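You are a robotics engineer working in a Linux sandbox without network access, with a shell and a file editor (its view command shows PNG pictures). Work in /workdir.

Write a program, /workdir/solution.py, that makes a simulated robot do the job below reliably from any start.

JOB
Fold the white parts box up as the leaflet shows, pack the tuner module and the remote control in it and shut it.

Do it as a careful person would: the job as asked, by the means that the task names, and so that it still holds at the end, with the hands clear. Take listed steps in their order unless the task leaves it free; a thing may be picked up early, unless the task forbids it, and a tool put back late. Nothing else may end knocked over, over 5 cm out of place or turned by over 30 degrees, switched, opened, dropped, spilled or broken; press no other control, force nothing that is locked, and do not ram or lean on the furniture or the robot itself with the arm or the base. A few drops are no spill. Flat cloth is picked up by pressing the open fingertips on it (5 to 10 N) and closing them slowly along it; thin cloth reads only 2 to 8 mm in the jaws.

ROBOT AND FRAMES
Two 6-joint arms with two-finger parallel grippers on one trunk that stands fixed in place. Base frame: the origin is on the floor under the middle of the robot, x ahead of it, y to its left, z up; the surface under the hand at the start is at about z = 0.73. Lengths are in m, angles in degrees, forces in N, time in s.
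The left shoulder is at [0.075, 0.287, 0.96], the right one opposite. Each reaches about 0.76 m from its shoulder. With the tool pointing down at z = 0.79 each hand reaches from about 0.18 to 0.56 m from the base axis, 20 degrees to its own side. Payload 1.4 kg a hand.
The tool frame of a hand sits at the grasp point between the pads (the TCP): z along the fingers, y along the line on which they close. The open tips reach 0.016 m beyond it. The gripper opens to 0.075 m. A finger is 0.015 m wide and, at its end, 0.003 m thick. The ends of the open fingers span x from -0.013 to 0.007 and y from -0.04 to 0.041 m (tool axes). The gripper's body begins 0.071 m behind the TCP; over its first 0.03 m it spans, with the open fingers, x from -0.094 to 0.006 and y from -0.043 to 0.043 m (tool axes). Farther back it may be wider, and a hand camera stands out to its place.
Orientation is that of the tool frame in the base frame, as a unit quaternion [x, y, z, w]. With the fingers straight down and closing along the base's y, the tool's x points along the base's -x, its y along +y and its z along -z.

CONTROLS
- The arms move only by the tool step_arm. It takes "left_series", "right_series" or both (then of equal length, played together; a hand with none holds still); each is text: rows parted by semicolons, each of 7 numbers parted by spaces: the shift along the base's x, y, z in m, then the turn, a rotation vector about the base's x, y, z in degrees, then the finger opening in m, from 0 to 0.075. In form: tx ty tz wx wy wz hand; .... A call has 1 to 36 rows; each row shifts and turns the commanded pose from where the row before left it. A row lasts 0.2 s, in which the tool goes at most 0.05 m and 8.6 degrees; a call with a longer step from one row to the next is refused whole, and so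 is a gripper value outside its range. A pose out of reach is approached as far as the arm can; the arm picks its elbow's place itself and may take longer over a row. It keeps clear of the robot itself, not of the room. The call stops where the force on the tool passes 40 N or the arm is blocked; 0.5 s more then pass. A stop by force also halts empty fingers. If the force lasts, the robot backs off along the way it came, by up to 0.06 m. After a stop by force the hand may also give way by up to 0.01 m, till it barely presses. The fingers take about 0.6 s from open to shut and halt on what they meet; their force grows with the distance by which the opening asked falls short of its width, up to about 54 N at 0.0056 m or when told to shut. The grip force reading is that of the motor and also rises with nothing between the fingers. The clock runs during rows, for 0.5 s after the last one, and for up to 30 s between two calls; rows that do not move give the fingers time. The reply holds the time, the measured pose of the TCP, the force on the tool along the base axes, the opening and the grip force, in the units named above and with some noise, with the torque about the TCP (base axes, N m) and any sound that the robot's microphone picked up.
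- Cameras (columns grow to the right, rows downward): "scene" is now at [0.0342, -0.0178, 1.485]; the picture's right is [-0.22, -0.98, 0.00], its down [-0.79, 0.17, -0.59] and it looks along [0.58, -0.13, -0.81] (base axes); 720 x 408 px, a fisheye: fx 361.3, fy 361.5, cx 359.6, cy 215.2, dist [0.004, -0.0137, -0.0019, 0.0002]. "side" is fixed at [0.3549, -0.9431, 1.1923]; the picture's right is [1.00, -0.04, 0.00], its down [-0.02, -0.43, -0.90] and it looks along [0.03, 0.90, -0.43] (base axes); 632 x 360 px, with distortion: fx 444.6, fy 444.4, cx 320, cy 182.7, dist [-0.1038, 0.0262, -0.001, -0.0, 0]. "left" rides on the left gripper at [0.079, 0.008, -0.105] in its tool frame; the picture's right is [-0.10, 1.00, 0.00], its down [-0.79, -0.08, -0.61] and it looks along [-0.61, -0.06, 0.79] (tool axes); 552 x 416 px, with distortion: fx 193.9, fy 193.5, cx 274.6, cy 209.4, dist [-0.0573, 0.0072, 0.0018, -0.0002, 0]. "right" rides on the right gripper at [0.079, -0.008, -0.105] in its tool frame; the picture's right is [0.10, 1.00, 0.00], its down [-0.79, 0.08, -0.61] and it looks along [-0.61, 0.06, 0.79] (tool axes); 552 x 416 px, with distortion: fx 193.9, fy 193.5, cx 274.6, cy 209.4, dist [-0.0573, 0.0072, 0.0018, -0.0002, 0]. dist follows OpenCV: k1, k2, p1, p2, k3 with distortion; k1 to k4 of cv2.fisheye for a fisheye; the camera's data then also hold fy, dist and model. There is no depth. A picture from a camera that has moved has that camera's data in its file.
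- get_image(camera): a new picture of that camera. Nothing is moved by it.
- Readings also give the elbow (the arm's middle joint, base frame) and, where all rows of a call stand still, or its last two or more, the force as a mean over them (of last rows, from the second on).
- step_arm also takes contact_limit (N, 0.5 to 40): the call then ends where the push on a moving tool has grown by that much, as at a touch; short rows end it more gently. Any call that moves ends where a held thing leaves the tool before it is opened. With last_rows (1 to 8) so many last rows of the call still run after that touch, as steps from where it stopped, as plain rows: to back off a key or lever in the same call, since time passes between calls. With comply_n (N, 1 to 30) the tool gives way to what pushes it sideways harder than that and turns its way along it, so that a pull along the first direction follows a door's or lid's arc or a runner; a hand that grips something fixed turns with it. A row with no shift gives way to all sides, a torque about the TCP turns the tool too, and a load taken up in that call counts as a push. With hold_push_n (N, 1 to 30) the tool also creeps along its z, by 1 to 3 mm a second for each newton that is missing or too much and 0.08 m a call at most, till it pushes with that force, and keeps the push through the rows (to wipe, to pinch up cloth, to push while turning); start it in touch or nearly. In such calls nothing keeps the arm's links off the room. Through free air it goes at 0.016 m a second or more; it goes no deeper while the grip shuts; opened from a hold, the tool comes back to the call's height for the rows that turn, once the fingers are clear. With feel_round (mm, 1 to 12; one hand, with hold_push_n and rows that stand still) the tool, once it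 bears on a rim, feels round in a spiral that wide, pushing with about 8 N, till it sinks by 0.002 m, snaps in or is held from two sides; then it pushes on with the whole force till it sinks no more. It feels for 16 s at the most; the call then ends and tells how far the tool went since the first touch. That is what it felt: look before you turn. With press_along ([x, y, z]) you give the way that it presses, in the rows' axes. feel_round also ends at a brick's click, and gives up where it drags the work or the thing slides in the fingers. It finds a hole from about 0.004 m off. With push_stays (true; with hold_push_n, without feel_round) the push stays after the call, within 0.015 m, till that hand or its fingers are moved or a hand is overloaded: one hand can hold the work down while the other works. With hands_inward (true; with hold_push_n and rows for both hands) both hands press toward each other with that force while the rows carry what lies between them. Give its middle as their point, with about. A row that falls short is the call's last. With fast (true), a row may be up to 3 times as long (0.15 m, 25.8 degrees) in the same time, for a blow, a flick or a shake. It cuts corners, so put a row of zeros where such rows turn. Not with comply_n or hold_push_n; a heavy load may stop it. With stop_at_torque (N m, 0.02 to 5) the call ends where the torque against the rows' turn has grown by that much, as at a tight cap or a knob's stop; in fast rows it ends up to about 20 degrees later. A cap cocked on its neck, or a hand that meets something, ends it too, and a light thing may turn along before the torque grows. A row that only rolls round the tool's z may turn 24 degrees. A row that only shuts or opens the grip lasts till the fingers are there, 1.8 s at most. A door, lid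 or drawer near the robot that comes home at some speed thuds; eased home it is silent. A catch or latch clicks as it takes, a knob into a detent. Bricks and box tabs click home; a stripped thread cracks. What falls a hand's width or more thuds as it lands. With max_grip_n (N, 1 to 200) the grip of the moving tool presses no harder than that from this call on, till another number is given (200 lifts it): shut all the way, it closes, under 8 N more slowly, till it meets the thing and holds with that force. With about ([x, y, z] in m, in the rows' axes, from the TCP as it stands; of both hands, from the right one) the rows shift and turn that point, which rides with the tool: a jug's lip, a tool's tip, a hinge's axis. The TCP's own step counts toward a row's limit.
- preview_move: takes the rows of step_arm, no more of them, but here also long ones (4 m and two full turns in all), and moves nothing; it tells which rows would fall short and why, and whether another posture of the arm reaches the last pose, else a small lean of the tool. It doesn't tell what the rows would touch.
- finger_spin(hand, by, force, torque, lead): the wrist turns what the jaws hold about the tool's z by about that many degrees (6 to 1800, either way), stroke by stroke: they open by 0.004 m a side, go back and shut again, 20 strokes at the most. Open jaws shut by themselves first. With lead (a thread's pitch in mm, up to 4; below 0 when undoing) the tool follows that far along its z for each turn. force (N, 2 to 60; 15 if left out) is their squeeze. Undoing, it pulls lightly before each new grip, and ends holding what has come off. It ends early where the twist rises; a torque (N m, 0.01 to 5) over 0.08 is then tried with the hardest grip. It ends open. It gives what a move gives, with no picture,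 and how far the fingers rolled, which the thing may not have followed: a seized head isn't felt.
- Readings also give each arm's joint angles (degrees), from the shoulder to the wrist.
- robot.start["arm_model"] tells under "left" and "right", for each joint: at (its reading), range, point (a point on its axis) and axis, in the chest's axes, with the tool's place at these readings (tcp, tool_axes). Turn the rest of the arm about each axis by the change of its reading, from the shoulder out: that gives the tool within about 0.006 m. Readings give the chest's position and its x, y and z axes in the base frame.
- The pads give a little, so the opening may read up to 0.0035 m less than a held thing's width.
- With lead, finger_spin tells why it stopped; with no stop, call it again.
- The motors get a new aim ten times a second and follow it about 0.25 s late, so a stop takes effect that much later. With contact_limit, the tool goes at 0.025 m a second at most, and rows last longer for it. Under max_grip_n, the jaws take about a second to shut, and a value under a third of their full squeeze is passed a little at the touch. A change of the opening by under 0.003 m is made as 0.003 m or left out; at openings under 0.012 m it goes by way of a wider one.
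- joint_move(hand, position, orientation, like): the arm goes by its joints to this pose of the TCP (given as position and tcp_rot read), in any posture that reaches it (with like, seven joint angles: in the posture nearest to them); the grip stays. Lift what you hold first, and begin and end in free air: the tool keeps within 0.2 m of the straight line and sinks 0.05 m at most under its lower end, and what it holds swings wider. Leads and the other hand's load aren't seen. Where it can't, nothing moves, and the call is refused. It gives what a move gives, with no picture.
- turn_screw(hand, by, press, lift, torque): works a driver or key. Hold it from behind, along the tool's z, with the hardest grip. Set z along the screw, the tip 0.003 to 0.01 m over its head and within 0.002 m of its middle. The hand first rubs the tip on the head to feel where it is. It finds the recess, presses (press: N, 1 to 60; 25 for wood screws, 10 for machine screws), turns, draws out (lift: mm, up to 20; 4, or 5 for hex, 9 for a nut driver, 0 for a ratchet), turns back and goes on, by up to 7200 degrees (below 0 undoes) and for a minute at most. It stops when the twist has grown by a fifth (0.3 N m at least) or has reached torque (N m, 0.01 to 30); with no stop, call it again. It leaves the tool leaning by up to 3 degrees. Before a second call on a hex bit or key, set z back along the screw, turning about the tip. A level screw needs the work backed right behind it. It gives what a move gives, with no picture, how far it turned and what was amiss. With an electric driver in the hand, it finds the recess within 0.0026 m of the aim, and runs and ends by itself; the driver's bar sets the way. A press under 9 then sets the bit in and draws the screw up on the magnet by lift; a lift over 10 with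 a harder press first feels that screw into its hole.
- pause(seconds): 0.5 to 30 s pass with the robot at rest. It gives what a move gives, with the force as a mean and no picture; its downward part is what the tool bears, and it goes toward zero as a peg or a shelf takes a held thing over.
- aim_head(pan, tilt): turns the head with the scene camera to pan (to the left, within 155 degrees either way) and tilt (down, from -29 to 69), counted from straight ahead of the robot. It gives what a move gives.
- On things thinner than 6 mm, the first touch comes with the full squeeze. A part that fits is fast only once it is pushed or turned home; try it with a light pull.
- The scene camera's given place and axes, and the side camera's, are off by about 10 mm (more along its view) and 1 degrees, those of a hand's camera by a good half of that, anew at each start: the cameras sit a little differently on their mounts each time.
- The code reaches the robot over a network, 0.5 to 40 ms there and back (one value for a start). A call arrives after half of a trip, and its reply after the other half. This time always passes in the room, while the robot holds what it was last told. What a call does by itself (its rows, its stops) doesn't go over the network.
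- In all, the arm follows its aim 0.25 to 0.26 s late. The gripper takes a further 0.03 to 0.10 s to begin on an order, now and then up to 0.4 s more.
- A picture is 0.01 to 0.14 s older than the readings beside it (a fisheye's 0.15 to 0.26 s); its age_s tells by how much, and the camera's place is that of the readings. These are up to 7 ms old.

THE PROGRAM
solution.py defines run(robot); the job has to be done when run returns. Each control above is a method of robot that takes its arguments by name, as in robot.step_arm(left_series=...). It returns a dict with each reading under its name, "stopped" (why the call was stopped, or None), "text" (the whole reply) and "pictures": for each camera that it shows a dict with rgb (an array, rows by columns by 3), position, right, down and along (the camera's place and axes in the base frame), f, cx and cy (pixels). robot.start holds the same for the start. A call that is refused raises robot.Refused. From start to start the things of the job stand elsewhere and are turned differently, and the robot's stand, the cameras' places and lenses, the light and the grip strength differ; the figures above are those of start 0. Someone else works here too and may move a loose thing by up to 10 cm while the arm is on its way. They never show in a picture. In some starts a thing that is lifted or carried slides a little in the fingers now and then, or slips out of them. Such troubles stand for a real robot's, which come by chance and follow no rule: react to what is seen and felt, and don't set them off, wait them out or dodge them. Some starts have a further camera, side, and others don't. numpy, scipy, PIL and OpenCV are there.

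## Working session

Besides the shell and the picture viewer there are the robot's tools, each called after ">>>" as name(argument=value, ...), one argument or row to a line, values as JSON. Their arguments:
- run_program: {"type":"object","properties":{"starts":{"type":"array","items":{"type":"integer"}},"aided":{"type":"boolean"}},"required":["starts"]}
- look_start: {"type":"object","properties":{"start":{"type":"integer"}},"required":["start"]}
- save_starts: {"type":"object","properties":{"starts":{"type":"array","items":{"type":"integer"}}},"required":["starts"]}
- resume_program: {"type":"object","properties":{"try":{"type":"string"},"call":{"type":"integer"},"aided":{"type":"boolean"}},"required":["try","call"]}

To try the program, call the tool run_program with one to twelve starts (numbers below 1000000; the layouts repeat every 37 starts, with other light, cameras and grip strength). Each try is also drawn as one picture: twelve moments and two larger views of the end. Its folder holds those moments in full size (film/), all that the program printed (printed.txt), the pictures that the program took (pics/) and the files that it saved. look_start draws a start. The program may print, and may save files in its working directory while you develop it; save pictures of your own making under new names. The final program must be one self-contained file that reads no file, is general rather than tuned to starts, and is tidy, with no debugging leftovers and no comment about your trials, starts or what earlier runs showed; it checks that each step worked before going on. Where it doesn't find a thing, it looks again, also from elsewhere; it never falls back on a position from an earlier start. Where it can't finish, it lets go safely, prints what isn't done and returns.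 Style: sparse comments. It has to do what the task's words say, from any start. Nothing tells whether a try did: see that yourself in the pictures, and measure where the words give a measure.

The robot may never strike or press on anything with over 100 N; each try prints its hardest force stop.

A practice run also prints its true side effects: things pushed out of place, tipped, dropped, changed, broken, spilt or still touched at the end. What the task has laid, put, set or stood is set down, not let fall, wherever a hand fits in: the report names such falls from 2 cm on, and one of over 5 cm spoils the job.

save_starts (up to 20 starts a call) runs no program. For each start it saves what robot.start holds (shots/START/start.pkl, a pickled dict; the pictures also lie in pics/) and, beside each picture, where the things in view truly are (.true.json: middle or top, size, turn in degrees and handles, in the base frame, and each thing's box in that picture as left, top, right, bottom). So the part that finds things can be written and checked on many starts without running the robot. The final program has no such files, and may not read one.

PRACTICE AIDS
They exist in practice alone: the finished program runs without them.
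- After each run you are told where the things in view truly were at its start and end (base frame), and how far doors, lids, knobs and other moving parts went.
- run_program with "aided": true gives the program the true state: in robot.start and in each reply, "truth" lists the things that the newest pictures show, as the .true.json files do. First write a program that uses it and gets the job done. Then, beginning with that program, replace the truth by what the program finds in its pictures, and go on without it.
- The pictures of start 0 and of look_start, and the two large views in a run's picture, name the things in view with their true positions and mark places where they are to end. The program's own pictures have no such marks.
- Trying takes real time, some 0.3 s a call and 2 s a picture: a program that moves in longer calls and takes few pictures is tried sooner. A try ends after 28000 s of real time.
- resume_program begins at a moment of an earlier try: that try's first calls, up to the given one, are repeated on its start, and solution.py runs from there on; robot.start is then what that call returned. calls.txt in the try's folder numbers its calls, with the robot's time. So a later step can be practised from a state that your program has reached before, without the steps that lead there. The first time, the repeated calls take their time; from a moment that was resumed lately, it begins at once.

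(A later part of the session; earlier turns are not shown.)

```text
truly, parts that move: white parts box right front ear turns from 90 (shut) to 0 (open) degrees: -0 at the start, -23.8 to 144.4 on the way, 89.6 at the end; white parts box right side turns from 90 (shut) to 0 (open) degrees: -0 at the start, -0 to 146.5 on the way, 89.6 at the end; white parts box right lid wing turns from 90 (shut) to 0 (open) degrees: 0 at the start, 0 to 166 on the way, 98.2 at the end; white parts box right back ear turns from 90 (shut) to 0 (open) degrees: 0 at the start, -24 to 162.8 on the way, 90 at the end; white parts box front wall turns from 90 (shut) to 0 (open) degrees: -0 at the start, -0.1 to 89.9 on the way, 89.6 at the end; white parts box wall top turns from 90 (shut) to 0 (open) degrees: -0 at the start, -0.1 to 96.7 on the way, 79.9 at the end; white parts box lid turns from 90 (shut) to 0 (open) degrees: -0 at the start, -0.2 to 93.7 on the way, 93.7 at the end; white parts box inner wall turns from 90 (shut) to 0 (open) degrees: -0 at the start, -0 to 107.3 on the way, 99.3 at the end
Trying again to crease the right side: a move was cut short: out of reach.
Trying again to pack the remote control: a move was cut short: stopped in row 4 (right hand): the held thing left the tool; the commanded pose is now the measured one.
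Trying again to pack the remote control: the right hand does not reach its aim.
Trying again to pack the remote control: the right hand does not reach its aim.
The box is folded, packed and shut.

start 181: the program ran to its end; ended at 804 s after 401 calls; force stops 0; side effects: none; picture: runs/079_start181/film.png
truly, at the start (base frame, m): white parts box middle [0.352, 0.002, 0.731], turned 3.0 degrees; tuner module middle [0.586, 0.417, 0.738], turned 154.0 degrees; white parts box inside top [0.352, 0.004, 0.733], turned 3.0 degrees; remote control middle [0.52, -0.223, 0.738], turned -102.0 degrees; red magnet ring middle [0.383, -0.5, 0.745], turned -105.0 degrees; blue magnet ring middle [0.288, -0.502, 0.745], turned -78.0 degrees; spacer ring middle [0.388, -0.435, 0.745], turned -90.0 degrees; green magnet ring middle [0.288, -0.436, 0.745], turned -78.0 degrees; white parts box lid middle [0.343, 0.198, 0.731], turned to 0.0 degrees (shut 90.0, open 0.0); ring board middle [0.338, -0.535, 0.737], turned -90.0 degrees; green magnet ring middle [0.383, -0.568, 0.745], turned -105.0 degrees; white parts box back wall middle [0.347, 0.103, 0.731], turned to -0.0 degrees (shut 90.0, open 0.0); spacer ring middle [0.293, -0.569, 0.745], turned -90.0 degrees; white parts box right lid wing middle [0.457, 0.206, 0.731], turned to 0.0 degrees (shut 90.0, open 0.0); white parts box lid flap middle [0.339, 0.289, 0.731], turned to -0.0 degrees (shut 90.0, open 0.0); white parts box left lid wing middle [0.229, 0.196, 0.731], turned to 0.0 degrees (shut 90.0, open 0.0)
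truly, at the end (base frame, m): white parts box middle [0.388, 0.031, 0.732], turned 5.0 degrees; tuner module middle [0.586, 0.417, 0.738], turned 154.0 degrees; white parts box inside top [0.388, 0.033, 0.733], turned 5.0 degrees; remote control middle [0.462, -0.244, 0.738], turned -102.0 degrees; green magnet ring middle [0.288, -0.436, 0.745], turned -78.0 degrees; white parts box lid flap middle [0.364, 0.317, 0.732], turned to 0.0 degrees (shut 90.0, open 0.0); spacer ring middle [0.388, -0.435, 0.745], turned -90.0 degrees; white parts box left lid wing middle [0.258, 0.22, 0.732], turned to 0.1 degrees (shut 90.0, open 0.0); white parts box lid middle [0.372, 0.227, 0.732], turned to -0.1 degrees (shut 90.0, open 0.0); blue magnet ring middle [0.288, -0.502, 0.745], turned -78.0 degrees; red magnet ring middle [0.383, -0.5, 0.745], turned -105.0 degrees; ring board middle [0.338, -0.535, 0.737], turned -90.0 degrees; white parts box right lid wing middle [0.485, 0.24, 0.732], turned to 0.2 degrees (shut 90.0, open 0.0); spacer ring middle [0.293, -0.569, 0.745], turned -90.0 degrees; white parts box back wall middle [0.38, 0.132, 0.732], turned to 0.1 degrees (shut 90.0, open 0.0); white parts box left back ear middle [0.312, 0.09, 0.764], turned to 96.7 degrees (shut 90.0, open 0.0)
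truly, parts that move: white parts box lid turns from 90 (shut) to 0 (open) degrees: 0 at the start, -0.2 to 0.1 on the way, -0.1 at the end; white parts box back wall turns from 90 (shut) to 0 (open) degrees: -0 at the start, -0.1 to 0.2 on the way, 0.1 at the end; white parts box right lid wing turns from 90 (shut) to 0 (open) degrees: 0 at the start, 0 to 0.2 on the way, 0.2 at the end; white parts box lid flap turns from 90 (shut) to 0 (open) degrees: -0 at the start, -0 to -0 on the way, 0 at the end; white parts box left lid wing turns from 90 (shut) to 0 (open) degrees: 0 at the start, 0 to 0.2 on the way, 0.1 at the end; white parts box inner wall turns from 90 (shut) to 0 (open) degrees: -0 at the start, -0.1 to 0.2 on the way, -0.1 at the end; white parts box wall top turns from 90 (shut) to 0 (open) degrees: -0 at the start, -0.2 to 0.9 on the way, 0.7 at the end; white parts box left front ear turns from 90 (shut) to 0 (open) degrees: -0 at the start, -17.1 to 144.6 on the way, 77.3 at the end
Trying again to roll the front wall over the ears: the tabs of the front wall did not click home.
Trying again to roll the front wall over the ears: the tabs of the front wall did not click home.
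Trying again to roll the front wall over the ears: the tabs of the front wall did not click home.
Trying again to roll the front wall over the ears: the tabs of the front wall did not click home.
Trying again to roll the front wall over the ears: the tabs of the front wall did not click home.
Trying again to roll the front wall over the ears: the tabs of the front wall did not click home.
Trying again to roll the front wall over the ears: the tabs of the front wall did not click home.
Stopped, as it failed to roll the front wall over the ears. Not done: roll the front wall over the ears, bend up the right wing, crease the right wing, bend up the left wing, crease the left wing, bend up the flap, lift the lid, raise the back wall, pack the tuner module, pack the remote control, shut the lid.

start 183: the program ran to its end; ended at 842 s after 414 calls; force stops 0; side effects: none; picture: runs/079_start183/film.png
truly, at the start (base frame, m): white parts box middle [0.495, -0.036, 0.731], turned 12.0 degrees; tuner module middle [0.559, 0.385, 0.738], turned 132.0 degrees; white parts box inside top [0.495, -0.034, 0.733], turned 12.0 degrees; remote control middle [0.509, -0.469, 0.738], turned -153.0 degrees; white parts box left front ear middle [0.393, -0.158, 0.731], turned to -0.0 degrees (shut 90.0, open 0.0); white parts box left lid wing middle [0.341, 0.135, 0.731], turned to 0.0 degrees (shut 90.0, open 0.0); white parts box inner wall middle [0.53, -0.197, 0.731], turned to -0.0 degrees (shut 90.0, open 0.0); white parts box wall top middle [0.523, -0.166, 0.731], turned to -0.0 degrees (shut 90.0, open 0.0); white parts box left back ear middle [0.352, 0.033, 0.731], turned to 0.0 degrees (shut 90.0, open 0.0); white parts box front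 wall middle [0.516, -0.135, 0.731], turned to -0.0 degrees (shut 90.0, open 0.0); white parts box left side middle [0.372, -0.063, 0.731], turned to 0.0 degrees (shut 90.0, open 0.0); white parts box lid middle [0.453, 0.156, 0.731], turned to -0.0 degrees (shut 90.0, open 0.0); white parts box back wall middle [0.474, 0.062, 0.731], turned to -0.0 degrees (shut 90.0, open 0.0); white parts box lid flap middle [0.434, 0.245, 0.731], turned to -0.0 degrees (shut 90.0, open 0.0); white parts box right front ear middle [0.638, -0.105, 0.731], turned to -0.0 degrees (shut 90.0, open 0.0); white parts box right lid wing middle [0.564, 0.183, 0.731], turned to 0.0 degrees (shut 90.0, open 0.0)
truly, at the end (base frame, m): white parts box middle [0.411, 0.005, 0.731], turned 11.0 degrees; tuner module middle [0.559, 0.385, 0.738], turned 132.0 degrees; white parts box inside top [0.41, 0.006, 0.733], turned 11.0 degrees; remote control middle [0.509, -0.469, 0.738], turned -153.0 degrees; white parts box lid flap middle [0.358, 0.287, 0.731], turned to 0.0 degrees (shut 90.0, open 0.0); white parts box lid middle [0.374, 0.198, 0.732], turned to -0.2 degrees (shut 90.0, open 0.0); white parts box left lid wing middle [0.262, 0.18, 0.732], turned to 0.1 degrees (shut 90.0, open 0.0); white parts box right lid wing middle [0.486, 0.222, 0.732], turned to 0.1 degrees (shut 90.0, open 0.0); white parts box inner wall middle [0.441, -0.158, 0.732], turned to -0.1 degrees (shut 90.0, open 0.0); white parts box left front ear middle [0.354, -0.077, 0.763], turned to 86.6 degrees (shut 90.0, open 0.0); white parts box back wall middle [0.392, 0.104, 0.732], turned to 0.1 degrees (shut 90.0, open 0.0); white parts box wall top middle [0.435, -0.126, 0.732], turned to 0.7 degrees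 (shut 90.0, open 0.0); green magnet ring middle [0.388, -0.586, 0.745], turned -78.0 degrees; white parts box left back ear middle [0.329, 0.055, 0.763], turned to 96.9 degrees (shut 90.0, open 0.0); white parts box front wall middle [0.429, -0.094, 0.731], turned to -0.0 degrees (shut 90.0, open 0.0); white parts box right back ear middle [0.469, 0.08, 0.764], turned to 99.4 degrees (shut 90.0, open 0.0)
truly, parts that move: white parts box left front ear turns from 90 (shut) to 0 (open) degrees: -0 at the start, -23.3 to 146.4 on the way, 86.6 at the end; white parts box left lid wing turns from 90 (shut) to 0 (open) degrees: 0 at the start, 0 to 0.1 on the way, 0.1 at the end; white parts box inner wall turns from 90 (shut) to 0 (open) degrees: -0 at the start, -0.1 to 0.2 on the way, -0.1 at the end; white parts box wall top turns from 90 (shut) to 0 (open) degrees: -0 at the start, -0.2 to 0.9 on the way, 0.7 at the end; white parts box left back ear turns from 90 (shut) to 0 (open) degrees: 0 at the start, -23.5 to 163.5 on the way, 96.9 at the end; white parts box front wall turns from 90 (shut) to 0 (open) degrees: -0 at the start, -0.1 to 1.3 on the way, -0 at the end; white parts box left side turns from 90 (shut) to 0 (open) degrees: 0 at the start, 0 to 146.3 on the way, 84 at the end; white parts box lid turns from 90 (shut) to 0 (open) degrees: -0 at the start, -0.3 to 0.3 on the way, -0.2 at the end
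Trying again to roll the front wall over the ears: the tabs of the front wall did not click home.
Trying again to roll the front wall over the ears: the tabs of the front wall did not click home.
Trying again to roll the front wall over the ears: the tabs of the front wall did not click home.
Trying again to roll the front wall over the ears: the tabs of the front wall did not click home.
Trying again to roll the front wall over the ears: the tabs of the front wall did not click home.
Trying again to roll the front wall over the ears: the tabs of the front wall did not click home.
Trying again to roll the front wall over the ears: the tabs of the front wall did not click home.
Stopped, as it failed to roll the front wall over the ears. Not done: roll the front wall over the ears, bend up the left wing, crease the left wing, bend up the right wing, crease the right wing, bend up the flap, lift the lid, raise the back wall, pack the tuner module, pack the remote control, shut the lid.

start 184: the program ran to its end; ended at 1018 s after 516 calls; force stops 1, the hardest at 40 N; side effects: none; picture: runs/079_start184/film.png
truly, at the start (base frame, m): white parts box middle [0.32, 0.038, 0.731], turned 26.0 degrees; tuner module middle [0.374, 0.543, 0.738], turned 111.0 degrees; white parts box inside top [0.319, 0.039, 0.733], turned 26.0 degrees; remote control middle [0.483, -0.23, 0.738], turned -74.0 degrees; white parts box right lid wing middle [0.335, 0.267, 0.731], turned to 0.0 degrees (shut 90.0, open 0.0); spacer ring middle [0.338, -0.435, 0.745], turned -90.0 degrees; green magnet ring middle [0.238, -0.436, 0.745], turned -78.0 degrees; white parts box lid middle [0.234, 0.214, 0.731], turned to -0.0 degrees (shut 90.0, open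 0.0); red magnet ring middle [0.333, -0.5, 0.745], turned -105.0 degrees; white parts box right back ear middle [0.39, 0.18, 0.731], turned to 0.0 degrees (shut 90.0, open 0.0); white parts box lid flap middle [0.195, 0.296, 0.731], turned to 0.0 degrees (shut 90.0, open 0.0); blue magnet ring middle [0.238, -0.502, 0.745], turned -78.0 degrees; white parts box back wall middle [0.276, 0.128, 0.731], turned to -0.0 degrees (shut 90.0, open 0.0); ring board middle [0.288, -0.535, 0.737], turned -90.0 degrees; green magnet ring middle [0.333, -0.568, 0.745], turned -105.0 degrees; spacer ring middle [0.243, -0.569, 0.745], turned -90.0 degrees
truly, at the end (base frame, m): white parts box middle [0.393, 0.007, 0.731], turned 2.0 degrees; tuner module middle [0.388, -0.015, 0.741], turned 90.0 degrees; white parts box inside top [0.393, 0.009, 0.733], turned 2.0 degrees; remote control middle [0.391, 0.039, 0.741], turned -88.0 degrees; spacer ring middle [0.338, -0.435, 0.745], turned -90.0 degrees; green magnet ring middle [0.238, -0.436, 0.745], turned -78.0 degrees; red magnet ring middle [0.333, -0.5, 0.745], turned -105.0 degrees; blue magnet ring middle [0.238, -0.502, 0.745], turned -78.0 degrees; ring board middle [0.288, -0.535, 0.737], turned -90.0 degrees; magnet carrier middle [0.478, -0.45, 0.751], turned -90.0 degrees; green magnet ring middle [0.333, -0.568, 0.745], turned -105.0 degrees; spacer ring middle [0.243, -0.569, 0.745], turned -90.0 degrees; white parts box left back ear middle [0.324, 0.073, 0.761], turned to 89.7 degrees (shut 90.0, open 0.0); white parts box back wall middle [0.391, 0.08, 0.761], turned to 88.0 degrees (shut 90.0, open 0.0); yoke clamp middle [0.478, -0.53, 0.734], turned -90.0 degrees; white parts box wall top middle [0.395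, -0.061, 0.79], turned to 80.8 degrees (shut 90.0, open 0.0)
truly, parts that move: white parts box right lid wing turns from 90 (shut) to 0 (open) degrees: 0 at the start, 0 to 171.4 on the way, 101.1 at the end; white parts box lid turns from 90 (shut) to 0 (open) degrees: -0 at the start, -0.4 to 94.8 on the way, 94.8 at the end; white parts box right back ear turns from 90 (shut) to 0 (open) degrees: 0 at the start, -24.2 to 161.6 on the way, 89.9 at the end; white parts box lid flap turns from 90 (shut) to 0 (open) degrees: 0 at the start, 0 to 109.9 on the way, 85 at the end; white parts box back wall turns from 90 (shut) to 0 (open) degrees: -0 at the start, -1.3 to 90.6 on the way, 88 at the end; white parts box left lid wing turns from 90 (shut) to 0 (open) degrees: 0 at the start, 0 to 170.6 on the way, 100.6 at the end; white parts box right side turns from 90 (shut) to 0 (open) degrees: -0 at the start, -0 to 146.6 on the way, 89.8 at the end; white parts box right front ear turns from 90 (shut) to 0 (open) degrees: -0 at the start, -24 to 146.2 on the way, 89.6 at the end
Trying again to shut the lid: the flap did not go into the box.
The box is folded, packed and shut.

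start 152: the program ran to its end; ended at 1013 s after 504 calls; force stops 0; side effects: none; picture: runs/079_start152/film.png
truly, at the start (base frame, m): white parts box middle [0.436, 0.011, 0.731], turned -7.0 degrees; tuner module middle [0.457, 0.448, 0.738], turned 76.0 degrees; white parts box inside top [0.436, 0.013, 0.733], turned -7.0 degrees; remote control middle [0.334, -0.262, 0.738], turned -118.0 degrees; white parts box inner wall middle [0.415, -0.153, 0.731], turned to -0.0 degrees (shut 90.0, open 0.0); white parts box wall top middle [0.419, -0.121, 0.731], turned to -0.0 degrees (shut 90.0, open 0.0); white parts box front wall middle [0.423, -0.089, 0.731], turned to -0.0 degrees (shut 90.0, open 0.0); white parts box left front ear middle [0.299, -0.07, 0.731], turned to -0.0 degrees (shut 90.0, open 0.0); white parts box left side middle [0.311, 0.027, 0.731], turned to 0.0 degrees (shut 90.0, open 0.0); white parts box right front ear middle [0.548, -0.102, 0.731], turned to -0.0 degrees (shut 90.0, open 0.0); white parts box right side middle [0.561, -0.005, 0.731], turned to -0.0 degrees (shut 90.0, open 0.0); white parts box back wall middle [0.449, 0.111, 0.731], turned to -0.0 degrees (shut 90.0, open 0.0); white parts box left back ear middle [0.324, 0.124, 0.731], turned to 0.0 degrees (shut 90.0, open 0.0); green magnet ring middle [0.338, -0.436, 0.745], turned -78.0 degrees; spacer ring middle [0.438, -0.435, 0.745], turned -90.0 degrees; white parts box lid flap middle [0.472, 0.296, 0.731], turned to -0.0 degrees (shut 90.0, open 0.0)
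truly, at the end (base frame, m): white parts box middle [0.404, 0.002, 0.731], turned 2.0 degrees; tuner module middle [0.401, -0.019, 0.741], turned 91.0 degrees; white parts box inside top [0.404, 0.004, 0.733], turned 2.0 degrees; remote control middle [0.399, 0.034, 0.741], turned -87.0 degrees; green magnet ring middle [0.338, -0.436, 0.745], turned -78.0 degrees; blue magnet ring middle [0.338, -0.502, 0.745], turned -78.0 degrees; spacer ring middle [0.438, -0.435, 0.745], turned -90.0 degrees; red magnet ring middle [0.433, -0.5, 0.745], turned -105.0 degrees; ring board middle [0.388, -0.535, 0.737], turned -90.0 degrees; spacer ring middle [0.343, -0.569, 0.745], turned -90.0 degrees; white parts box left front ear middle [0.339, -0.069, 0.761], turned to 89.6 degrees (shut 90.0, open 0.0); white parts box wall top middle [0.406, -0.066, 0.79], turned to 80.0 degrees (shut 90.0, open 0.0); white parts box left back ear middle [0.334, 0.067, 0.761], turned to 91.4 degrees (shut 90.0, open 0.0); green magnet ring middle [0.433, -0.568, 0.745], turned -105.0 degrees; white parts box front wall middle [0.406, -0.07, 0.761], turned to 89.6 degrees (shut 90.0, open 0.0); white parts box back wall middle [0.402, 0.075, 0.761], turned to 88.1 degrees (shut 90.0, open 0.0)
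truly, parts that move: white parts box inner wall turns from 90 (shut) to 0 (open) degrees: -0 at the start, -0 to 107.8 on the way, 99.1 at the end; white parts box wall top turns from 90 (shut) to 0 (open) degrees: -0 at the start, -0.2 to 96.8 on the way, 80 at the end; white parts box front wall turns from 90 (shut) to 0 (open) degrees: -0 at the start, -0.2 to 89.9 on the way, 89.6 at the end; white parts box left front ear turns from 90 (shut) to 0 (open) degrees: -0 at the start, -27 to 146.5 on the way, 89.6 at the end; white parts box left side turns from 90 (shut) to 0 (open) degrees: 0 at the start, 0 to 147.6 on the way, 89.5 at the end; white parts box right front ear turns from 90 (shut) to 0 (open) degrees: -0 at the start, -23.3 to 144.3 on the way, 89.6 at the end; white parts box right side turns from 90 (shut) to 0 (open) degrees: -0 at the start, -0 to 146.3 on the way, 89.5 at the end; white parts box back wall turns from 90 (shut) to 0 (open) degrees: -0 at the start, -1.2 to 90.6 on the way, 88.1 at the end
Trying again to crease the right side: a move was cut short: stopped in row 19 (left hand): the arm was blocked (hand on something outside); the commanded pose is now the measured one.
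The box is folded, packed and shut.

start 154: the program ran to its end; ended at 1188 s after 580 calls; force stops 0; side effects: none; picture: runs/079_start154/film.png
truly, at the start (base frame, m): white parts box middle [0.509, 0.204, 0.731], turned 153.0 degrees; tuner module middle [0.332, 0.457, 0.738], turned 175.0 degrees; white parts box inside top [0.508, 0.202, 0.733], turned 153.0 degrees; remote control middle [0.436, -0.21, 0.738], turned -101.0 degrees; white parts box right side middle [0.397, 0.261, 0.731], turned to -0.0 degrees (shut 90.0, open 0.0); white parts box right back ear middle [0.353, 0.174, 0.731], turned to 0.0 degrees (shut 90.0, open 0.0); white parts box lid flap middle [0.378, -0.052, 0.731], turned to -0.0 degrees (shut 90.0, open 0.0); white parts box right lid wing middle [0.317, 0.078, 0.731], turned to 0.0 degrees (shut 90.0, open 0.0); white parts box right front ear middle [0.442, 0.348, 0.731], turned to -0.0 degrees (shut 90.0, open 0.0); white parts box lid middle [0.419, 0.029, 0.731], turned to -0.0 degrees (shut 90.0, open 0.0); white parts box back wall middle [0.463, 0.114, 0.731], turned to -0.0 degrees (shut 90.0, open 0.0); white parts box front wall middle [0.555, 0.293, 0.731], turned to -0.0 degrees (shut 90.0, open 0.0); white parts box left lid wing middle [0.519, -0.026, 0.731], turned to 0.0 degrees (shut 90.0, open 0.0); white parts box wall top middle [0.57, 0.322, 0.731], turned to -0.0 degrees (shut 90.0, open 0.0); white parts box inner wall middle [0.584, 0.35, 0.731], turned to -0.0 degrees (shut 90.0, open 0.0); white parts box left back ear middle [0.576, 0.059, 0.731], turned to 0.0 degrees (shut 90.0, open 0.0)
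truly, at the end (base frame, m): white parts box middle [0.375, 0.078, 0.731], turned -173.0 degrees; tuner module middle [0.367, 0.094, 0.741], turned 97.0 degrees; white parts box inside top [0.375, 0.076, 0.733], turned -173.0 degrees; remote control middle [0.376, 0.041, 0.741], turned -84.0 degrees; green magnet ring middle [0.338, -0.486, 0.745], turned -78.0 degrees; white parts box wall top middle [0.367, 0.146, 0.79], turned to 80.4 degrees (shut 90.0, open 0.0); white parts box front wall middle [0.366, 0.149, 0.761], turned to 89.6 degrees (shut 90.0, open 0.0); white parts box right front ear middle [0.3, 0.137, 0.76], turned to 89.6 degrees (shut 90.0, open 0.0); white parts box inner wall middle [0.367, 0.142, 0.762], turned to 98.8 degrees (shut 90.0, open 0.0); white parts box lid flap middle [0.368, 0.138, 0.762], turned to 86.9 degrees (shut 90.0, open 0.0); spacer ring middle [0.438, -0.485, 0.745], turned -90.0 degrees; blue magnet ring middle [0.338, -0.552, 0.745], turned -78.0 degrees; white parts box left front ear middle [0.433, 0.154, 0.761], turned to 89.6 degrees (shut 90.0, open 0.0); red magnet ring middle [0.433, -0.55, 0.745], turned -105.0 degrees; white parts box lid middle [0.376, 0.071, 0.788], turned to 93.0 degrees (shut 90.0, open 0.0); white parts box right lid wing middle [0.288, 0.063, 0.767], turned to 101.1 degrees (shut 90.0, open 0.0)
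truly, parts that move: white parts box right side turns from 90 (shut) to 0 (open) degrees: -0 at the start, -0 to 152.5 on the way, 90.3 at the end; white parts box right back ear turns from 90 (shut) to 0 (open) degrees: 0 at the start, -50.2 to 161.1 on the way, 93 at the end; white parts box lid flap turns from 90 (shut) to 0 (open) degrees: -0 at the start, -0 to 107.5 on the way, 86.9 at the end; white parts box right lid wing turns from 90 (shut) to 0 (open) degrees: 0 at the start, 0 to 170.2 on the way, 101.1 at the end; white parts box right front ear turns from 90 (shut) to 0 (open) degrees: -0 at the start, -50.2 to 145.5 on the way, 89.6 at the end; white parts box lid turns from 90 (shut) to 0 (open) degrees: -0 at the start, -0.4 to 93 on the way, 93 at the end; white parts box back wall turns from 90 (shut) to 0 (open) degrees: -0 at the start, -1.2 to 90.6 on the way, 88.2 at the end; white parts box front wall turns from 90 (shut) to 0 (open) degrees: -0 at the start, -0.1 to 89.9 on the way, 89.6 at the end
Trying again to pack the remote control: the remote control is out of reach.
The box is folded, packed and shut.

start 155: the program ran to its end; ended at 987 s after 493 calls; force stops 0; side effects: none; picture: runs/079_start155/film.png
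truly, at the start (base frame, m): white parts box middle [0.389, 0.016, 0.731], turned 176.0 degrees; tuner module middle [0.52, 0.301, 0.738], turned 4.0 degrees; white parts box inside top [0.389, 0.014, 0.733], turned 176.0 degrees; remote control middle [0.381, -0.438, 0.738], turned 114.0 degrees; green magnet ring middle [0.288, -0.586, 0.745], turned -78.0 degrees; spacer ring middle [0.388, -0.585, 0.745], turned -90.0 degrees; white parts box right front ear middle [0.271, 0.122, 0.731], turned to -0.0 degrees (shut 90.0, open 0.0); white parts box front wall middle [0.396, 0.116, 0.731], turned to -0.0 degrees (shut 90.0, open 0.0); blue magnet ring middle [0.288, -0.652, 0.745], turned -78.0 degrees; white parts box wall top middle [0.398, 0.149, 0.731], turned to -0.0 degrees (shut 90.0, open 0.0); white parts box right side middle [0.263, 0.025, 0.731], turned to -0.0 degrees (shut 90.0, open 0.0); red magnet ring middle [0.383, -0.65, 0.745], turned -105.0 degrees; white parts box inner wall middle [0.401, 0.181, 0.731], turned to -0.0 degrees (shut 90.0, open 0.0); ring board middle [0.338, -0.685, 0.737], turned -90.0 degrees; spacer ring middle [0.293, -0.719, 0.745], turned -90.0 degrees; green magnet ring middle [0.383, -0.718, 0.745], turned -105.0 degrees
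truly, at the end (base frame, m): white parts box middle [0.393, -0.012, 0.731], turned 178.0 degrees; tuner module middle [0.386, 0.006, 0.741], turned 88.0 degrees; white parts box inside top [0.393, -0.014, 0.733], turned 178.0 degrees; remote control middle [0.384, -0.047, 0.741], turned 88.0 degrees; green magnet ring middle [0.288, -0.586, 0.745], turned -78.0 degrees; white parts box right back ear middle [0.323, -0.078, 0.761], turned to 91.1 degrees (shut 90.0, open 0.0); spacer ring middle [0.388, -0.585, 0.745], turned -90.0 degrees; white parts box back wall middle [0.39, -0.085, 0.761], turned to 88.0 degrees (shut 90.0, open 0.0); white parts box wall top middle [0.396, 0.056, 0.79], turned to 80.3 degrees (shut 90.0, open 0.0); white parts box right front ear middle [0.328, 0.058, 0.761], turned to 89.6 degrees (shut 90.0, open 0.0); white parts box front wall middle [0.396, 0.059, 0.761], turned to 89.6 degrees (shut 90.0, open 0.0); white parts box left back ear middle [0.458, -0.083, 0.761], turned to 91.1 degrees (shut 90.0, open 0.0); white parts box inner wall middle [0.395, 0.052, 0.762], turned to 98.9 degrees (shut 90.0, open 0.0); white parts box lid flap middle [0.395, 0.048, 0.761], turned to 86.2 degrees (shut 90.0, open 0.0); blue magnet ring middle [0.288, -0.652, 0.745], turned -78.0 degrees; white parts box lid middle [0.393, -0.019, 0.787], turned to 93.6 degrees (shut 90.0, open 0.0)
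truly, parts that move: white parts box right front ear turns from 90 (shut) to 0 (open) degrees: -0 at the start, -22.8 to 144 on the way, 89.6 at the end; white parts box front wall turns from 90 (shut) to 0 (open) degrees: -0 at the start, -0.1 to 90 on the way, 89.6 at the end; white parts box wall top turns from 90 (shut) to 0 (open) degrees: -0 at the start, -0.2 to 96.7 on the way, 80.3 at the end; white parts box right side turns from 90 (shut) to 0 (open) degrees: -0 at the start, -0 to 146.1 on the way, 89.6 at the end; white parts box inner wall turns from 90 (shut) to 0 (open) degrees: -0 at the start, -0 to 109.4 on the way, 98.9 at the end; white parts box lid flap turns from 90 (shut) to 0 (open) degrees: -0 at the start, -0 to 111.3 on the way, 86.2 at the end; white parts box right lid wing turns from 90 (shut) to 0 (open) degrees: 0 at the start, 0 to 167.4 on the way, 99 at the end; white parts box lid turns from 90 (shut) to 0 (open) degrees: -0 at the start, -0.2 to 93.6 on the way, 93.6 at the end
The box is folded, packed and shut.

start 158: the program ran to its end; ended at 1127 s after 589 calls; force stops 0; side effects: none; picture: runs/079_start158/film.png
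truly, at the start (base frame, m): white parts box middle [0.457, 0.035, 0.731], turned 146.0 degrees; tuner module middle [0.327, 0.401, 0.738], turned 84.0 degrees; white parts box inside top [0.456, 0.033, 0.733], turned 146.0 degrees; remote control middle [0.605, -0.259, 0.738], turned -77.0 degrees; white parts box right front ear middle [0.408, 0.186, 0.731], turned to -0.0 degrees (shut 90.0, open 0.0); white parts box right side middle [0.353, 0.105, 0.731], turned to -0.0 degrees (shut 90.0, open 0.0); green magnet ring middle [0.288, -0.486, 0.745], turned -78.0 degrees; white parts box right back ear middle [0.298, 0.024, 0.731], turned to 0.0 degrees (shut 90.0, open 0.0); spacer ring middle [0.388, -0.485, 0.745], turned -90.0 degrees; white parts box front wall middle [0.514, 0.118, 0.731], turned to -0.0 degrees (shut 90.0, open 0.0); blue magnet ring middle [0.288, -0.552, 0.745], turned -78.0 degrees; white parts box wall top middle [0.532, 0.145, 0.731], turned to -0.0 degrees (shut 90.0, open 0.0); white parts box inner wall middle [0.55, 0.171, 0.731], turned to -0.0 degrees (shut 90.0, open 0.0); red magnet ring middle [0.383, -0.55, 0.745], turned -105.0 degrees; ring board middle [0.338, -0.585, 0.737], turned -90.0 degrees; spacer ring middle [0.293, -0.619, 0.745], turned -90.0 degrees
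truly, at the end (base frame, m): white parts box middle [0.393, 0.028, 0.731], turned -175.0 degrees; tuner module middle [0.389, 0.046, 0.741], turned 95.0 degrees; white parts box inside top [0.394, 0.026, 0.733], turned -175.0 degrees; remote control middle [0.386, -0.01, 0.741], turned -84.0 degrees; green magnet ring middle [0.288, -0.486, 0.745], turned -78.0 degrees; spacer ring middle [0.388, -0.485, 0.745], turned -90.0 degrees; blue magnet ring middle [0.288, -0.552, 0.745], turned -78.0 degrees; white parts box wall top middle [0.388, 0.096, 0.79], turned to 81.5 degrees (shut 90.0, open 0.0); red magnet ring middle [0.383, -0.55, 0.745], turned -105.0 degrees; white parts box front wall middle [0.387, 0.099, 0.761], turned to 89.6 degrees (shut 90.0, open 0.0); white parts box inner wall middle [0.388, 0.092, 0.762], turned to 98.4 degrees (shut 90.0, open 0.0); white parts box lid flap middle [0.388, 0.088, 0.76], turned to 85.2 degrees (shut 90.0, open 0.0); ring board middle [0.338, -0.585, 0.737], turned -90.0 degrees; white parts box left front ear middle [0.455, 0.102, 0.761], turned to 89.6 degrees (shut 90.0, open 0.0); magnet carrier middle [0.528, -0.5, 0.751], turned -90.0 degrees; spacer ring middle [0.293, -0.619, 0.745], turned -90.0 degrees
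truly, parts that move: white parts box right front ear turns from 90 (shut) to 0 (open) degrees: -0 at the start, -72.9 to 147.7 on the way, 89.6 at the end; white parts box right side turns from 90 (shut) to 0 (open) degrees: -0 at the start, -0 to 159.4 on the way, 91.1 at the end; white parts box right back ear turns from 90 (shut) to 0 (open) degrees: 0 at the start, -72.8 to 163 on the way, 90.3 at the end; white parts box front wall turns from 90 (shut) to 0 (open) degrees: -0 at the start, -0.2 to 89.9 on the way, 89.6 at the end; white parts box wall top turns from 90 (shut) to 0 (open) degrees: -0 at the start, -0.1 to 96.3 on the way, 81.5 at the end; white parts box inner wall turns from 90 (shut) to 0 (open) degrees: -0 at the start, -0.1 to 109.1 on the way, 98.4 at the end; white parts box lid flap turns from 90 (shut) to 0 (open) degrees: -0 at the start, -0 to 108.4 on the way, 85.2 at the end; white parts box lid turns from 90 (shut) to 0 (open) degrees: -0 at the start, -1 to 94 on the way, 94 at the end
Trying again to pack the tuner module: a move was cut short: stopped in row 6 (left hand): the held thing left the tool; the commanded pose is now the measured one.
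The box is folded, packed and shut.

start 160: the program ran to its end; ended at 1012 s after 497 calls; force stops 0; side effects: none; picture: runs/079_start160/film.png
truly, at the start (base frame, m): white parts box middle [0.331, 0.153, 0.731], turned -146.0 degrees; tuner module middle [0.378, 0.418, 0.738], turned 68.0 degrees; white parts box inside top [0.332, 0.151, 0.733], turned -146.0 degrees; remote control middle [0.339, -0.262, 0.738], turned -31.0 degrees; spacer ring middle [0.338, -0.385, 0.745], turned -90.0 degrees; red magnet ring middle [0.333, -0.45, 0.745], turned -105.0 degrees; magnet carrier middle [0.478, -0.4, 0.751], turned -90.0 degrees; green magnet ring middle [0.333, -0.518, 0.745], turned -105.0 degrees; yoke clamp middle [0.478, -0.48, 0.734], turned -90.0 degrees; ring board middle [0.288, -0.485, 0.737], turned -90.0 degrees; blue magnet ring middle [0.238, -0.452, 0.745], turned -78.0 degrees; green magnet ring middle [0.238, -0.386, 0.745], turned -78.0 degrees; deflection yoke middle [0.473, -0.57, 0.753], turned -55.0 degrees; blue magnet ring middle [0.333, -0.584, 0.745], turned -105.0 degrees; spacer ring middle [0.243, -0.519, 0.745], turned -90.0 degrees; white parts box wall top middle [0.256, 0.263, 0.731], turned to -0.0 degrees (shut 90.0, open 0.0)
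truly, at the end (base frame, m): white parts box middle [0.393, 0.031, 0.731], turned -179.0 degrees; tuner module middle [0.389, 0.049, 0.741], turned 90.0 degrees; white parts box inside top [0.393, 0.03, 0.733], turned -179.0 degrees; remote control middle [0.394, -0.005, 0.741], turned -90.0 degrees; spacer ring middle [0.338, -0.385, 0.745], turned -90.0 degrees; green magnet ring middle [0.238, -0.386, 0.745], turned -78.0 degrees; red magnet ring middle [0.333, -0.45, 0.745], turned -105.0 degrees; blue magnet ring middle [0.238, -0.452, 0.745], turned -78.0 degrees; ring board middle [0.288, -0.485, 0.737], turned -90.0 degrees; green magnet ring middle [0.333, -0.518, 0.745], turned -105.0 degrees; magnet carrier middle [0.478, -0.4, 0.751], turned -90.0 degrees; spacer ring middle [0.243, -0.519, 0.745], turned -90.0 degrees; white parts box wall top middle [0.392, 0.1, 0.79], turned to 80.7 degrees (shut 90.0, open 0.0); yoke clamp middle [0.478, -0.48, 0.734], turned -90.0 degrees; white parts box front wall middle [0.392, 0.103, 0.761], turned to 89.6 degrees (shut 90.0, open 0.0); blue magnet ring middle [0.333, -0.584, 0.745], turned -105.0 degrees
truly, parts that move: white parts box wall top turns from 90 (shut) to 0 (open) degrees: -0 at the start, -0 to 96.6 on the way, 80.7 at the end; white parts box inner wall turns from 90 (shut) to 0 (open) degrees: -0 at the start, -0 to 109.7 on the way, 98.5 at the end; white parts box front wall turns from 90 (shut) to 0 (open) degrees: -0 at the start, -0.1 to 90 on the way, 89.6 at the end; white parts box left front ear turns from 90 (shut) to 0 (open) degrees: -0 at the start, -72.2 to 145 on the way, 89.6 at the end; white parts box right front ear turns from 90 (shut) to 0 (open) degrees: -0 at the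 start, -20.9 to 145.6 on the way, 89.6 at the end; white parts box left side turns from 90 (shut) to 0 (open) degrees: 0 at the start, 0 to 159.1 on the way, 90.7 at the end; white parts box left back ear turns from 90 (shut) to 0 (open) degrees: 0 at the start, -72.1 to 166.3 on the way, 92.2 at the end; white parts box back wall turns from 90 (shut) to 0 (open) degrees: -0 at the start, -1.3 to 90.6 on the way, 88.1 at the end
Trying again to bend up the right side: a move was cut short: out of reach.
The box is folded, packed and shut.

start 186: the program ran to its end; ended at 1252 s after 608 calls; force stops 1, the hardest at 40 N; side effects: none; picture: runs/079_start186/film.png
truly, at the start (base frame, m): white parts box middle [0.414, 0.189, 0.731], turned 145.0 degrees; tuner module middle [0.464, 0.487, 0.738], turned 27.0 degrees; white parts box inside top [0.413, 0.188, 0.733], turned 145.0 degrees; remote control middle [0.381, -0.241, 0.738], turned -119.0 degrees; green magnet ring middle [0.288, -0.436, 0.745], turned -78.0 degrees; spacer ring middle [0.388, -0.435, 0.745], turned -90.0 degrees; blue magnet ring middle [0.288, -0.502, 0.745], turned -78.0 degrees; red magnet ring middle [0.383, -0.5, 0.745], turned -105.0 degrees; ring board middle [0.338, -0.535, 0.737], turned -90.0 degrees; spacer ring middle [0.293, -0.569, 0.745], turned -90.0 degrees; green magnet ring middle [0.383, -0.568, 0.745], turned -105.0 degrees; magnet carrier middle [0.528, -0.45, 0.751], turned -90.0 degrees; red magnet ring middle [0.288, -0.636, 0.745], turned -78.0 degrees; blue magnet ring middle [0.383, -0.634, 0.745], turned -105.0 degrees; white parts box right front ear middle [0.367, 0.342, 0.731], turned to -0.0 degrees (shut 90.0, open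 0.0); deflection yoke middle [0.523, -0.62, 0.753], turned -55.0 degrees
truly, at the end (base frame, m): white parts box middle [0.406, 0.01, 0.731], turned -179.0 degrees; tuner module middle [0.393, 0.028, 0.741], turned -89.0 degrees; white parts box inside top [0.406, 0.008, 0.733], turned -179.0 degrees; remote control middle [0.401, -0.025, 0.741], turned -89.0 degrees; green magnet ring middle [0.288, -0.436, 0.745], turned -78.0 degrees; spacer ring middle [0.388, -0.435, 0.745], turned -90.0 degrees; blue magnet ring middle [0.288, -0.502, 0.745], turned -78.0 degrees; red magnet ring middle [0.383, -0.5, 0.745], turned -105.0 degrees; ring board middle [0.338, -0.535, 0.737], turned -90.0 degrees; spacer ring middle [0.293, -0.569, 0.745], turned -90.0 degrees; green magnet ring middle [0.383, -0.568, 0.745], turned -105.0 degrees; white parts box wall top middle [0.405, 0.078, 0.79], turned to 80.8 degrees (shut 90.0, open 0.0); white parts box right front ear middle [0.338, 0.077, 0.761], turned to 89.6 degrees (shut 90.0, open 0.0); magnet carrier middle [0.528, -0.45, 0.751], turned -90.0 degrees; white parts box front wall middle [0.405, 0.082, 0.761], turned to 89.6 degrees (shut 90.0, open 0.0); white parts box right back ear middle [0.339, -0.059, 0.761], turned to 90.7 degrees (shut 90.0, open 0.0)
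truly, parts that move: white parts box right front ear turns from 90 (shut) to 0 (open) degrees: -0 at the start, -24.1 to 144.1 on the way, 89.6 at the end; white parts box right side turns from 90 (shut) to 0 (open) degrees: -0 at the start, -0 to 146.6 on the way, 89.8 at the end; white parts box right back ear turns from 90 (shut) to 0 (open) degrees: 0 at the start, -24.4 to 161.4 on the way, 90.7 at the end; white parts box front wall turns from 90 (shut) to 0 (open) degrees: -0 at the start, -0.1 to 90 on the way, 89.6 at the end; white parts box wall top turns from 90 (shut) to 0 (open) degrees: -0 at the start, -0 to 96.1 on the way, 80.8 at the end; white parts box back wall turns from 90 (shut) to 0 (open) degrees: -0 at the start, -1.2 to 90.6 on the way, 88.1 at the end; white parts box inner wall turns from 90 (shut) to 0 (open) degrees: -0 at the start, -1.6 to 109.6 on the way, 98.4 at the end; white parts box left side turns from 90 (shut) to 0 (open) degrees: -0 at the start, -0 to 146.9 on the way, 89.8 at the end
Trying again to lift the lid: a move was cut short: out of reach.
The box is folded, packed and shut.
```

View /workdir/runs/079_start183/film.png

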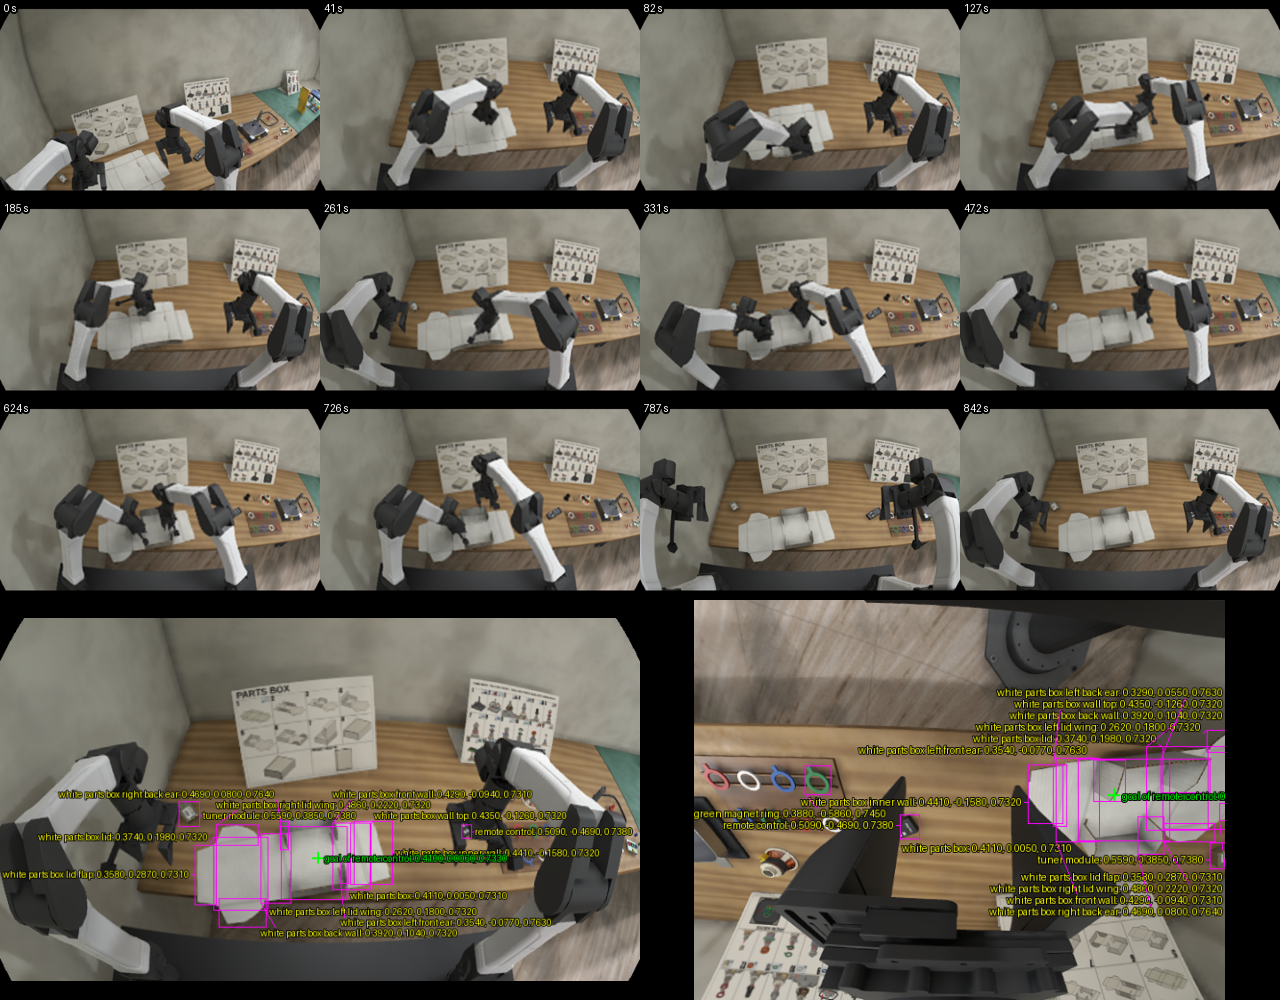

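```bash
cd /workdir; for s in 181 183; do ls runs/079_start$s runs/079_start$s/pics | tr '\n' ' ' | cut -c1-1500; echo; done; awk '{printf "%s:%s:%s ", $1,$2,substr($4,1,5)}' runs/079_start183/calls.txt | cut -c1-7000 | tail -c 3800
```

```text
runs/079_start181: calls.txt film film.png pics printed.txt solution.py  runs/079_start181/pics: 000_left.json 000_left.png 000_right.json 000_right.png 000_scene.json 000_scene.png 000_side.json 000_side.png 005_scene.json 005_scene.png 007_left.json 007_left.png 008_right.json 008_right.png 012_left.json 012_left.png 015_left.json 015_left.png 023_left.json 023_left.png 026_left.json 026_left.png 034_left.json 034_left.png 037_left.json 037_left.png 045_left.json 045_left.png 048_left.json 048_left.png 056_left.json 056_left.png 061_right.json 061_right.png 066_left.json 066_left.png 084_left.json 084_left.png 089_right.json 089_right.png 094_left.json 094_left.png 100_left.json 100_left.png 104_left.json 104_left.png 107_left.json 107_left.png 114_left.json 114_left.png 117_left.json 117_left.png 124_left.json 124_left.png 127_left.json 127_left.png 134_left.json 134_left.png 137_left.json 137_left.png 144_left.json 144_left.png 148_left.json 148_left.png 152_right.json 152_right.png 162_right.json 162_right.png 166_left.json 166_left.png 170_left.json 170_left.png 174_right.json 174_right.png 184_right.json 184_right.png 185_scene.json 185_scene.png 192_right.json 192_right.png 196_left.json 196_left.png 205_left.json 205_left.png 215_left.json 215_left.png 219_right.json 219_right.png 228_right.json 228_right.png 235_right.json 235_right.png 239_left.json 239_left.png 248_left.json 248_left.png 256_right.json 256_right.png 259_right.json 259_right.png 268_right.json 268_

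runs/079_start183: calls.txt film film.png pics printed.txt solution.py  runs/079_start183/pics: 000_left.json 000_left.png 000_right.json 000_right.png 000_scene.json 000_scene.png 000_side.json 000_side.png 005_scene.json 005_scene.png 007_left.json 007_left.png 008_right.json 008_right.png 012_right.json 012_right.png 018_right.json 018_right.png 024_left.json 024_left.png 030_left.json 030_left.png 033_left.json 033_left.png 040_left.json 040_left.png 043_left.json 043_left.png 047_left.json 047_left.png 054_left.json 054_left.png 057_left.json 057_left.png 065_left.json 065_left.png 068_left.json 068_left.png 076_left.json 076_left.png 081_right.json 081_right.png 086_left.json 086_left.png 096_left.json 096_left.png 101_right.json 101_right.png 106_left.json 106_left.png 110_left.json 110_left.png 117_left.json 117_left.png 120_left.json 120_left.png 127_left.json 127_left.png 130_left.json 130_left.png 137_left.json 137_left.png 140_left.json 140_left.png 147_left.json 147_left.png 152_right.json 152_right.png 156_left.json 156_left.png 177_left.json 177_left.png 182_right.json 182_right.png 186_left.json 186_left.png 191_right.json 191_right.png 200_right.json 200_right.png 207_right.json 207_right.png 212_left.json 212_left.png 221_left.json 221_left.png 230_left.json 230_left.png 234_right.json 234_right.png 243_right.json 243_right.png 250_right.json 250_right.png 254_left.json 254_left.png 263_left.json 263_left.png 271_right.json 271_right.png 274_right.json 274_

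:step_ 178:331.5:joint 179:331.5:get_i 180:336.7:step_ 181:338.1:step_ 182:342.2:step_ 183:344.3:step_ 184:352.9:pause 185:356.2:step_ 186:357.0:joint 187:357.0:get_i 188:360.4:step_ 189:361.9:step_ 190:364.9:step_ 191:367.2:step_ 192:370.1:step_ 193:376.9:step_ 194:377.7:joint 195:377.7:get_i 196:380.4:step_ 197:384.6:step_ 198:385.3:joint 199:385.4:get_i 200:390.2:step_ 201:391.7:step_ 202:395.2:step_ 203:397.4:step_ 204:405.9:pause 205:409.4:step_ 206:410.1:joint 207:410.2:get_i 208:415.1:step_ 209:417.5:step_ 210:424.6:step_ 211:427.8:step_ 212:428.6:joint 213:428.6:get_i 214:431.2:step_ 215:435.6:step_ 216:436.4:joint 217:436.4:get_i 218:441.5:step_ 219:442.9:step_ 220:446.4:step_ 221:448.6:step_ 222:457.1:pause 223:460.5:step_ 224:461.3:joint 225:461.3:get_i 226:464.7:step_ 227:466.2:step_ 228:469.8:step_ 229:472.2:step_ 230:473.7:step_ 231:474.4:joint 232:474.5:get_i 233:475.7:step_ 234:476.5:joint 235:476.5:get_i 236:477.7:step_ 237:479.9:step_ 238:487.7:step_ 239:495.4:step_ 240:497.2:step_ 241:498.8:step_ 242:499.5:joint 243:499.6:get_i 244:502.9:step_ 245:505.9:step_ 246:506.6:joint 247:506.7:get_i 248:509.3:step_ 249:511.7:step_ 250:512.4:joint 251:512.5:get_i 252:513.9:step_ 253:514.7:step_ 254:522.5:step_ 255:525.9:step_ 256:527.2:step_ 257:528.2:step_ 258:530.1:step_ 259:532.1:step_ 260:532.8:joint 261:535.0:step_ 262:535.8:joint 263:538.6:step_ 264:540.3:step_ 265:541.4:aim_h 266:542.4:pause 267:542.5:get_i 268:549.9:step_ 269:553.5:step_ 270:554.2:joint 271:554.3:get_i 272:557.3:step_ 273:559.8:step_ 274:560.6:joint 275:560.6:get_i 276:561.9:step_ 277:562.6:step_ 278:571.0:step_ 279:574.8:step_ 280:576.2:step_ 281:577.1:step_ 282:579.1:step_ 283:581.0:step_ 284:581.8:joint 285:584.0:step_ 286:584.7:joint 287:587.7:step_ 288:589.5:step_ 289:590.6:aim_h 290:591.6:pause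 291:591.7:get_i 292:599.4:step_ 293:603.0:step_ 294:603.7:joint 295:603.8:get_i 296:606.8:step_ 297:609.1:step_ 298:609.9:joint 299:609.9:get_i 300:611.1:step_ 301:611.9:step_ 302:619.7:step_ 303:623.6:step_ 304:625.0:step_ 305:625.9:step_ 306:628.0:step_ 307:629.9:step_ 308:630.7:joint 309:632.9:step_ 310:633.6:joint 311:636.6:step_ 312:638.4:step_ 313:639.5:aim_h 314:640.5:pause 315:640.6:get_i 316:647.9:step_ 317:651.5:step_ 318:652.3:joint 319:652.3:get_i 320:655.4:step_ 321:657.9:step_ 322:658.7:joint 323:658.7:get_i 324:660.0:step_ 325:660.7:step_ 326:669.1:step_ 327:672.4:step_ 328:673.8:step_ 329:674.7:step_ 330:676.7:step_ 331:678.7:step_ 332:679.4:joint 333:681.6:step_ 334:682.4:joint 335:685.2:step_ 336:687.0:step_ 337:688.0:aim_h 338:689.0:pause 339:689.1:get_i 340:696.3:step_ 341:699.9:step_ 342:700.6:joint 343:700.7:get_i 344:703.6:step_ 345:706.2:step_ 346:706.9:joint 347:707.0:get_i 348:708.2:step_ 349:709.0:step_ 350:716.8:step_ 351:720.1:step_ 352:721.5:step_ 353:722.5:step_ 354:724.4:step_ 355:726.4:step_ 356:727.2:joint 357:729.4:step_ 358:730.1:joint 359:733.6:step_ 360:735.4:step_ 361:736.4:aim_h 362:737.4:pause 363:737.5:get_i 364:744.8:step_ 365:748.4:step_ 366:749.2:joint 367:749.2:get_i 368:752.3:step_ 369:754.9:step_ 370:755.7:joint 371:755.7:get_i 372:757.0:step_ 373:757.8:step_ 374:766.2:step_ 375:770.0:step_ 376:771.4:step_ 377:772.3:step_ 378:774.3:step_ 379:776.3:step_ 380:777.0:joint 381:779.2:step_ 382:780.0:joint 383:783.0:step_ 384:784.8:step_ 385:785.8:aim_h 386:786.8:pause 387:786.9:get_i 388:793.9:step_ 389:797.5:step_ 390:798.3:joint 391:798.3:get_i 392:801.3:step_ 393:803.9:step_ 394:804.6:joint 395:804.7:get_i 396:805.9:step_ 397:806.6:step_ 398:814.5:step_ 399:817.8:step_ 400:819.2:step_ 401:820.2:step_ 402:822.2:step_ 403:824.1:step_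 404:824.9:joint 405:827.0:step_ 406:827.8:joint 407:830.8:step_ 408:832.6:step_ 409:833.6:aim_h 410:834.7:pause 411:834.7:get_i 412:839.8:joint 413:840.5:joint 414:842.3:step_ 
```

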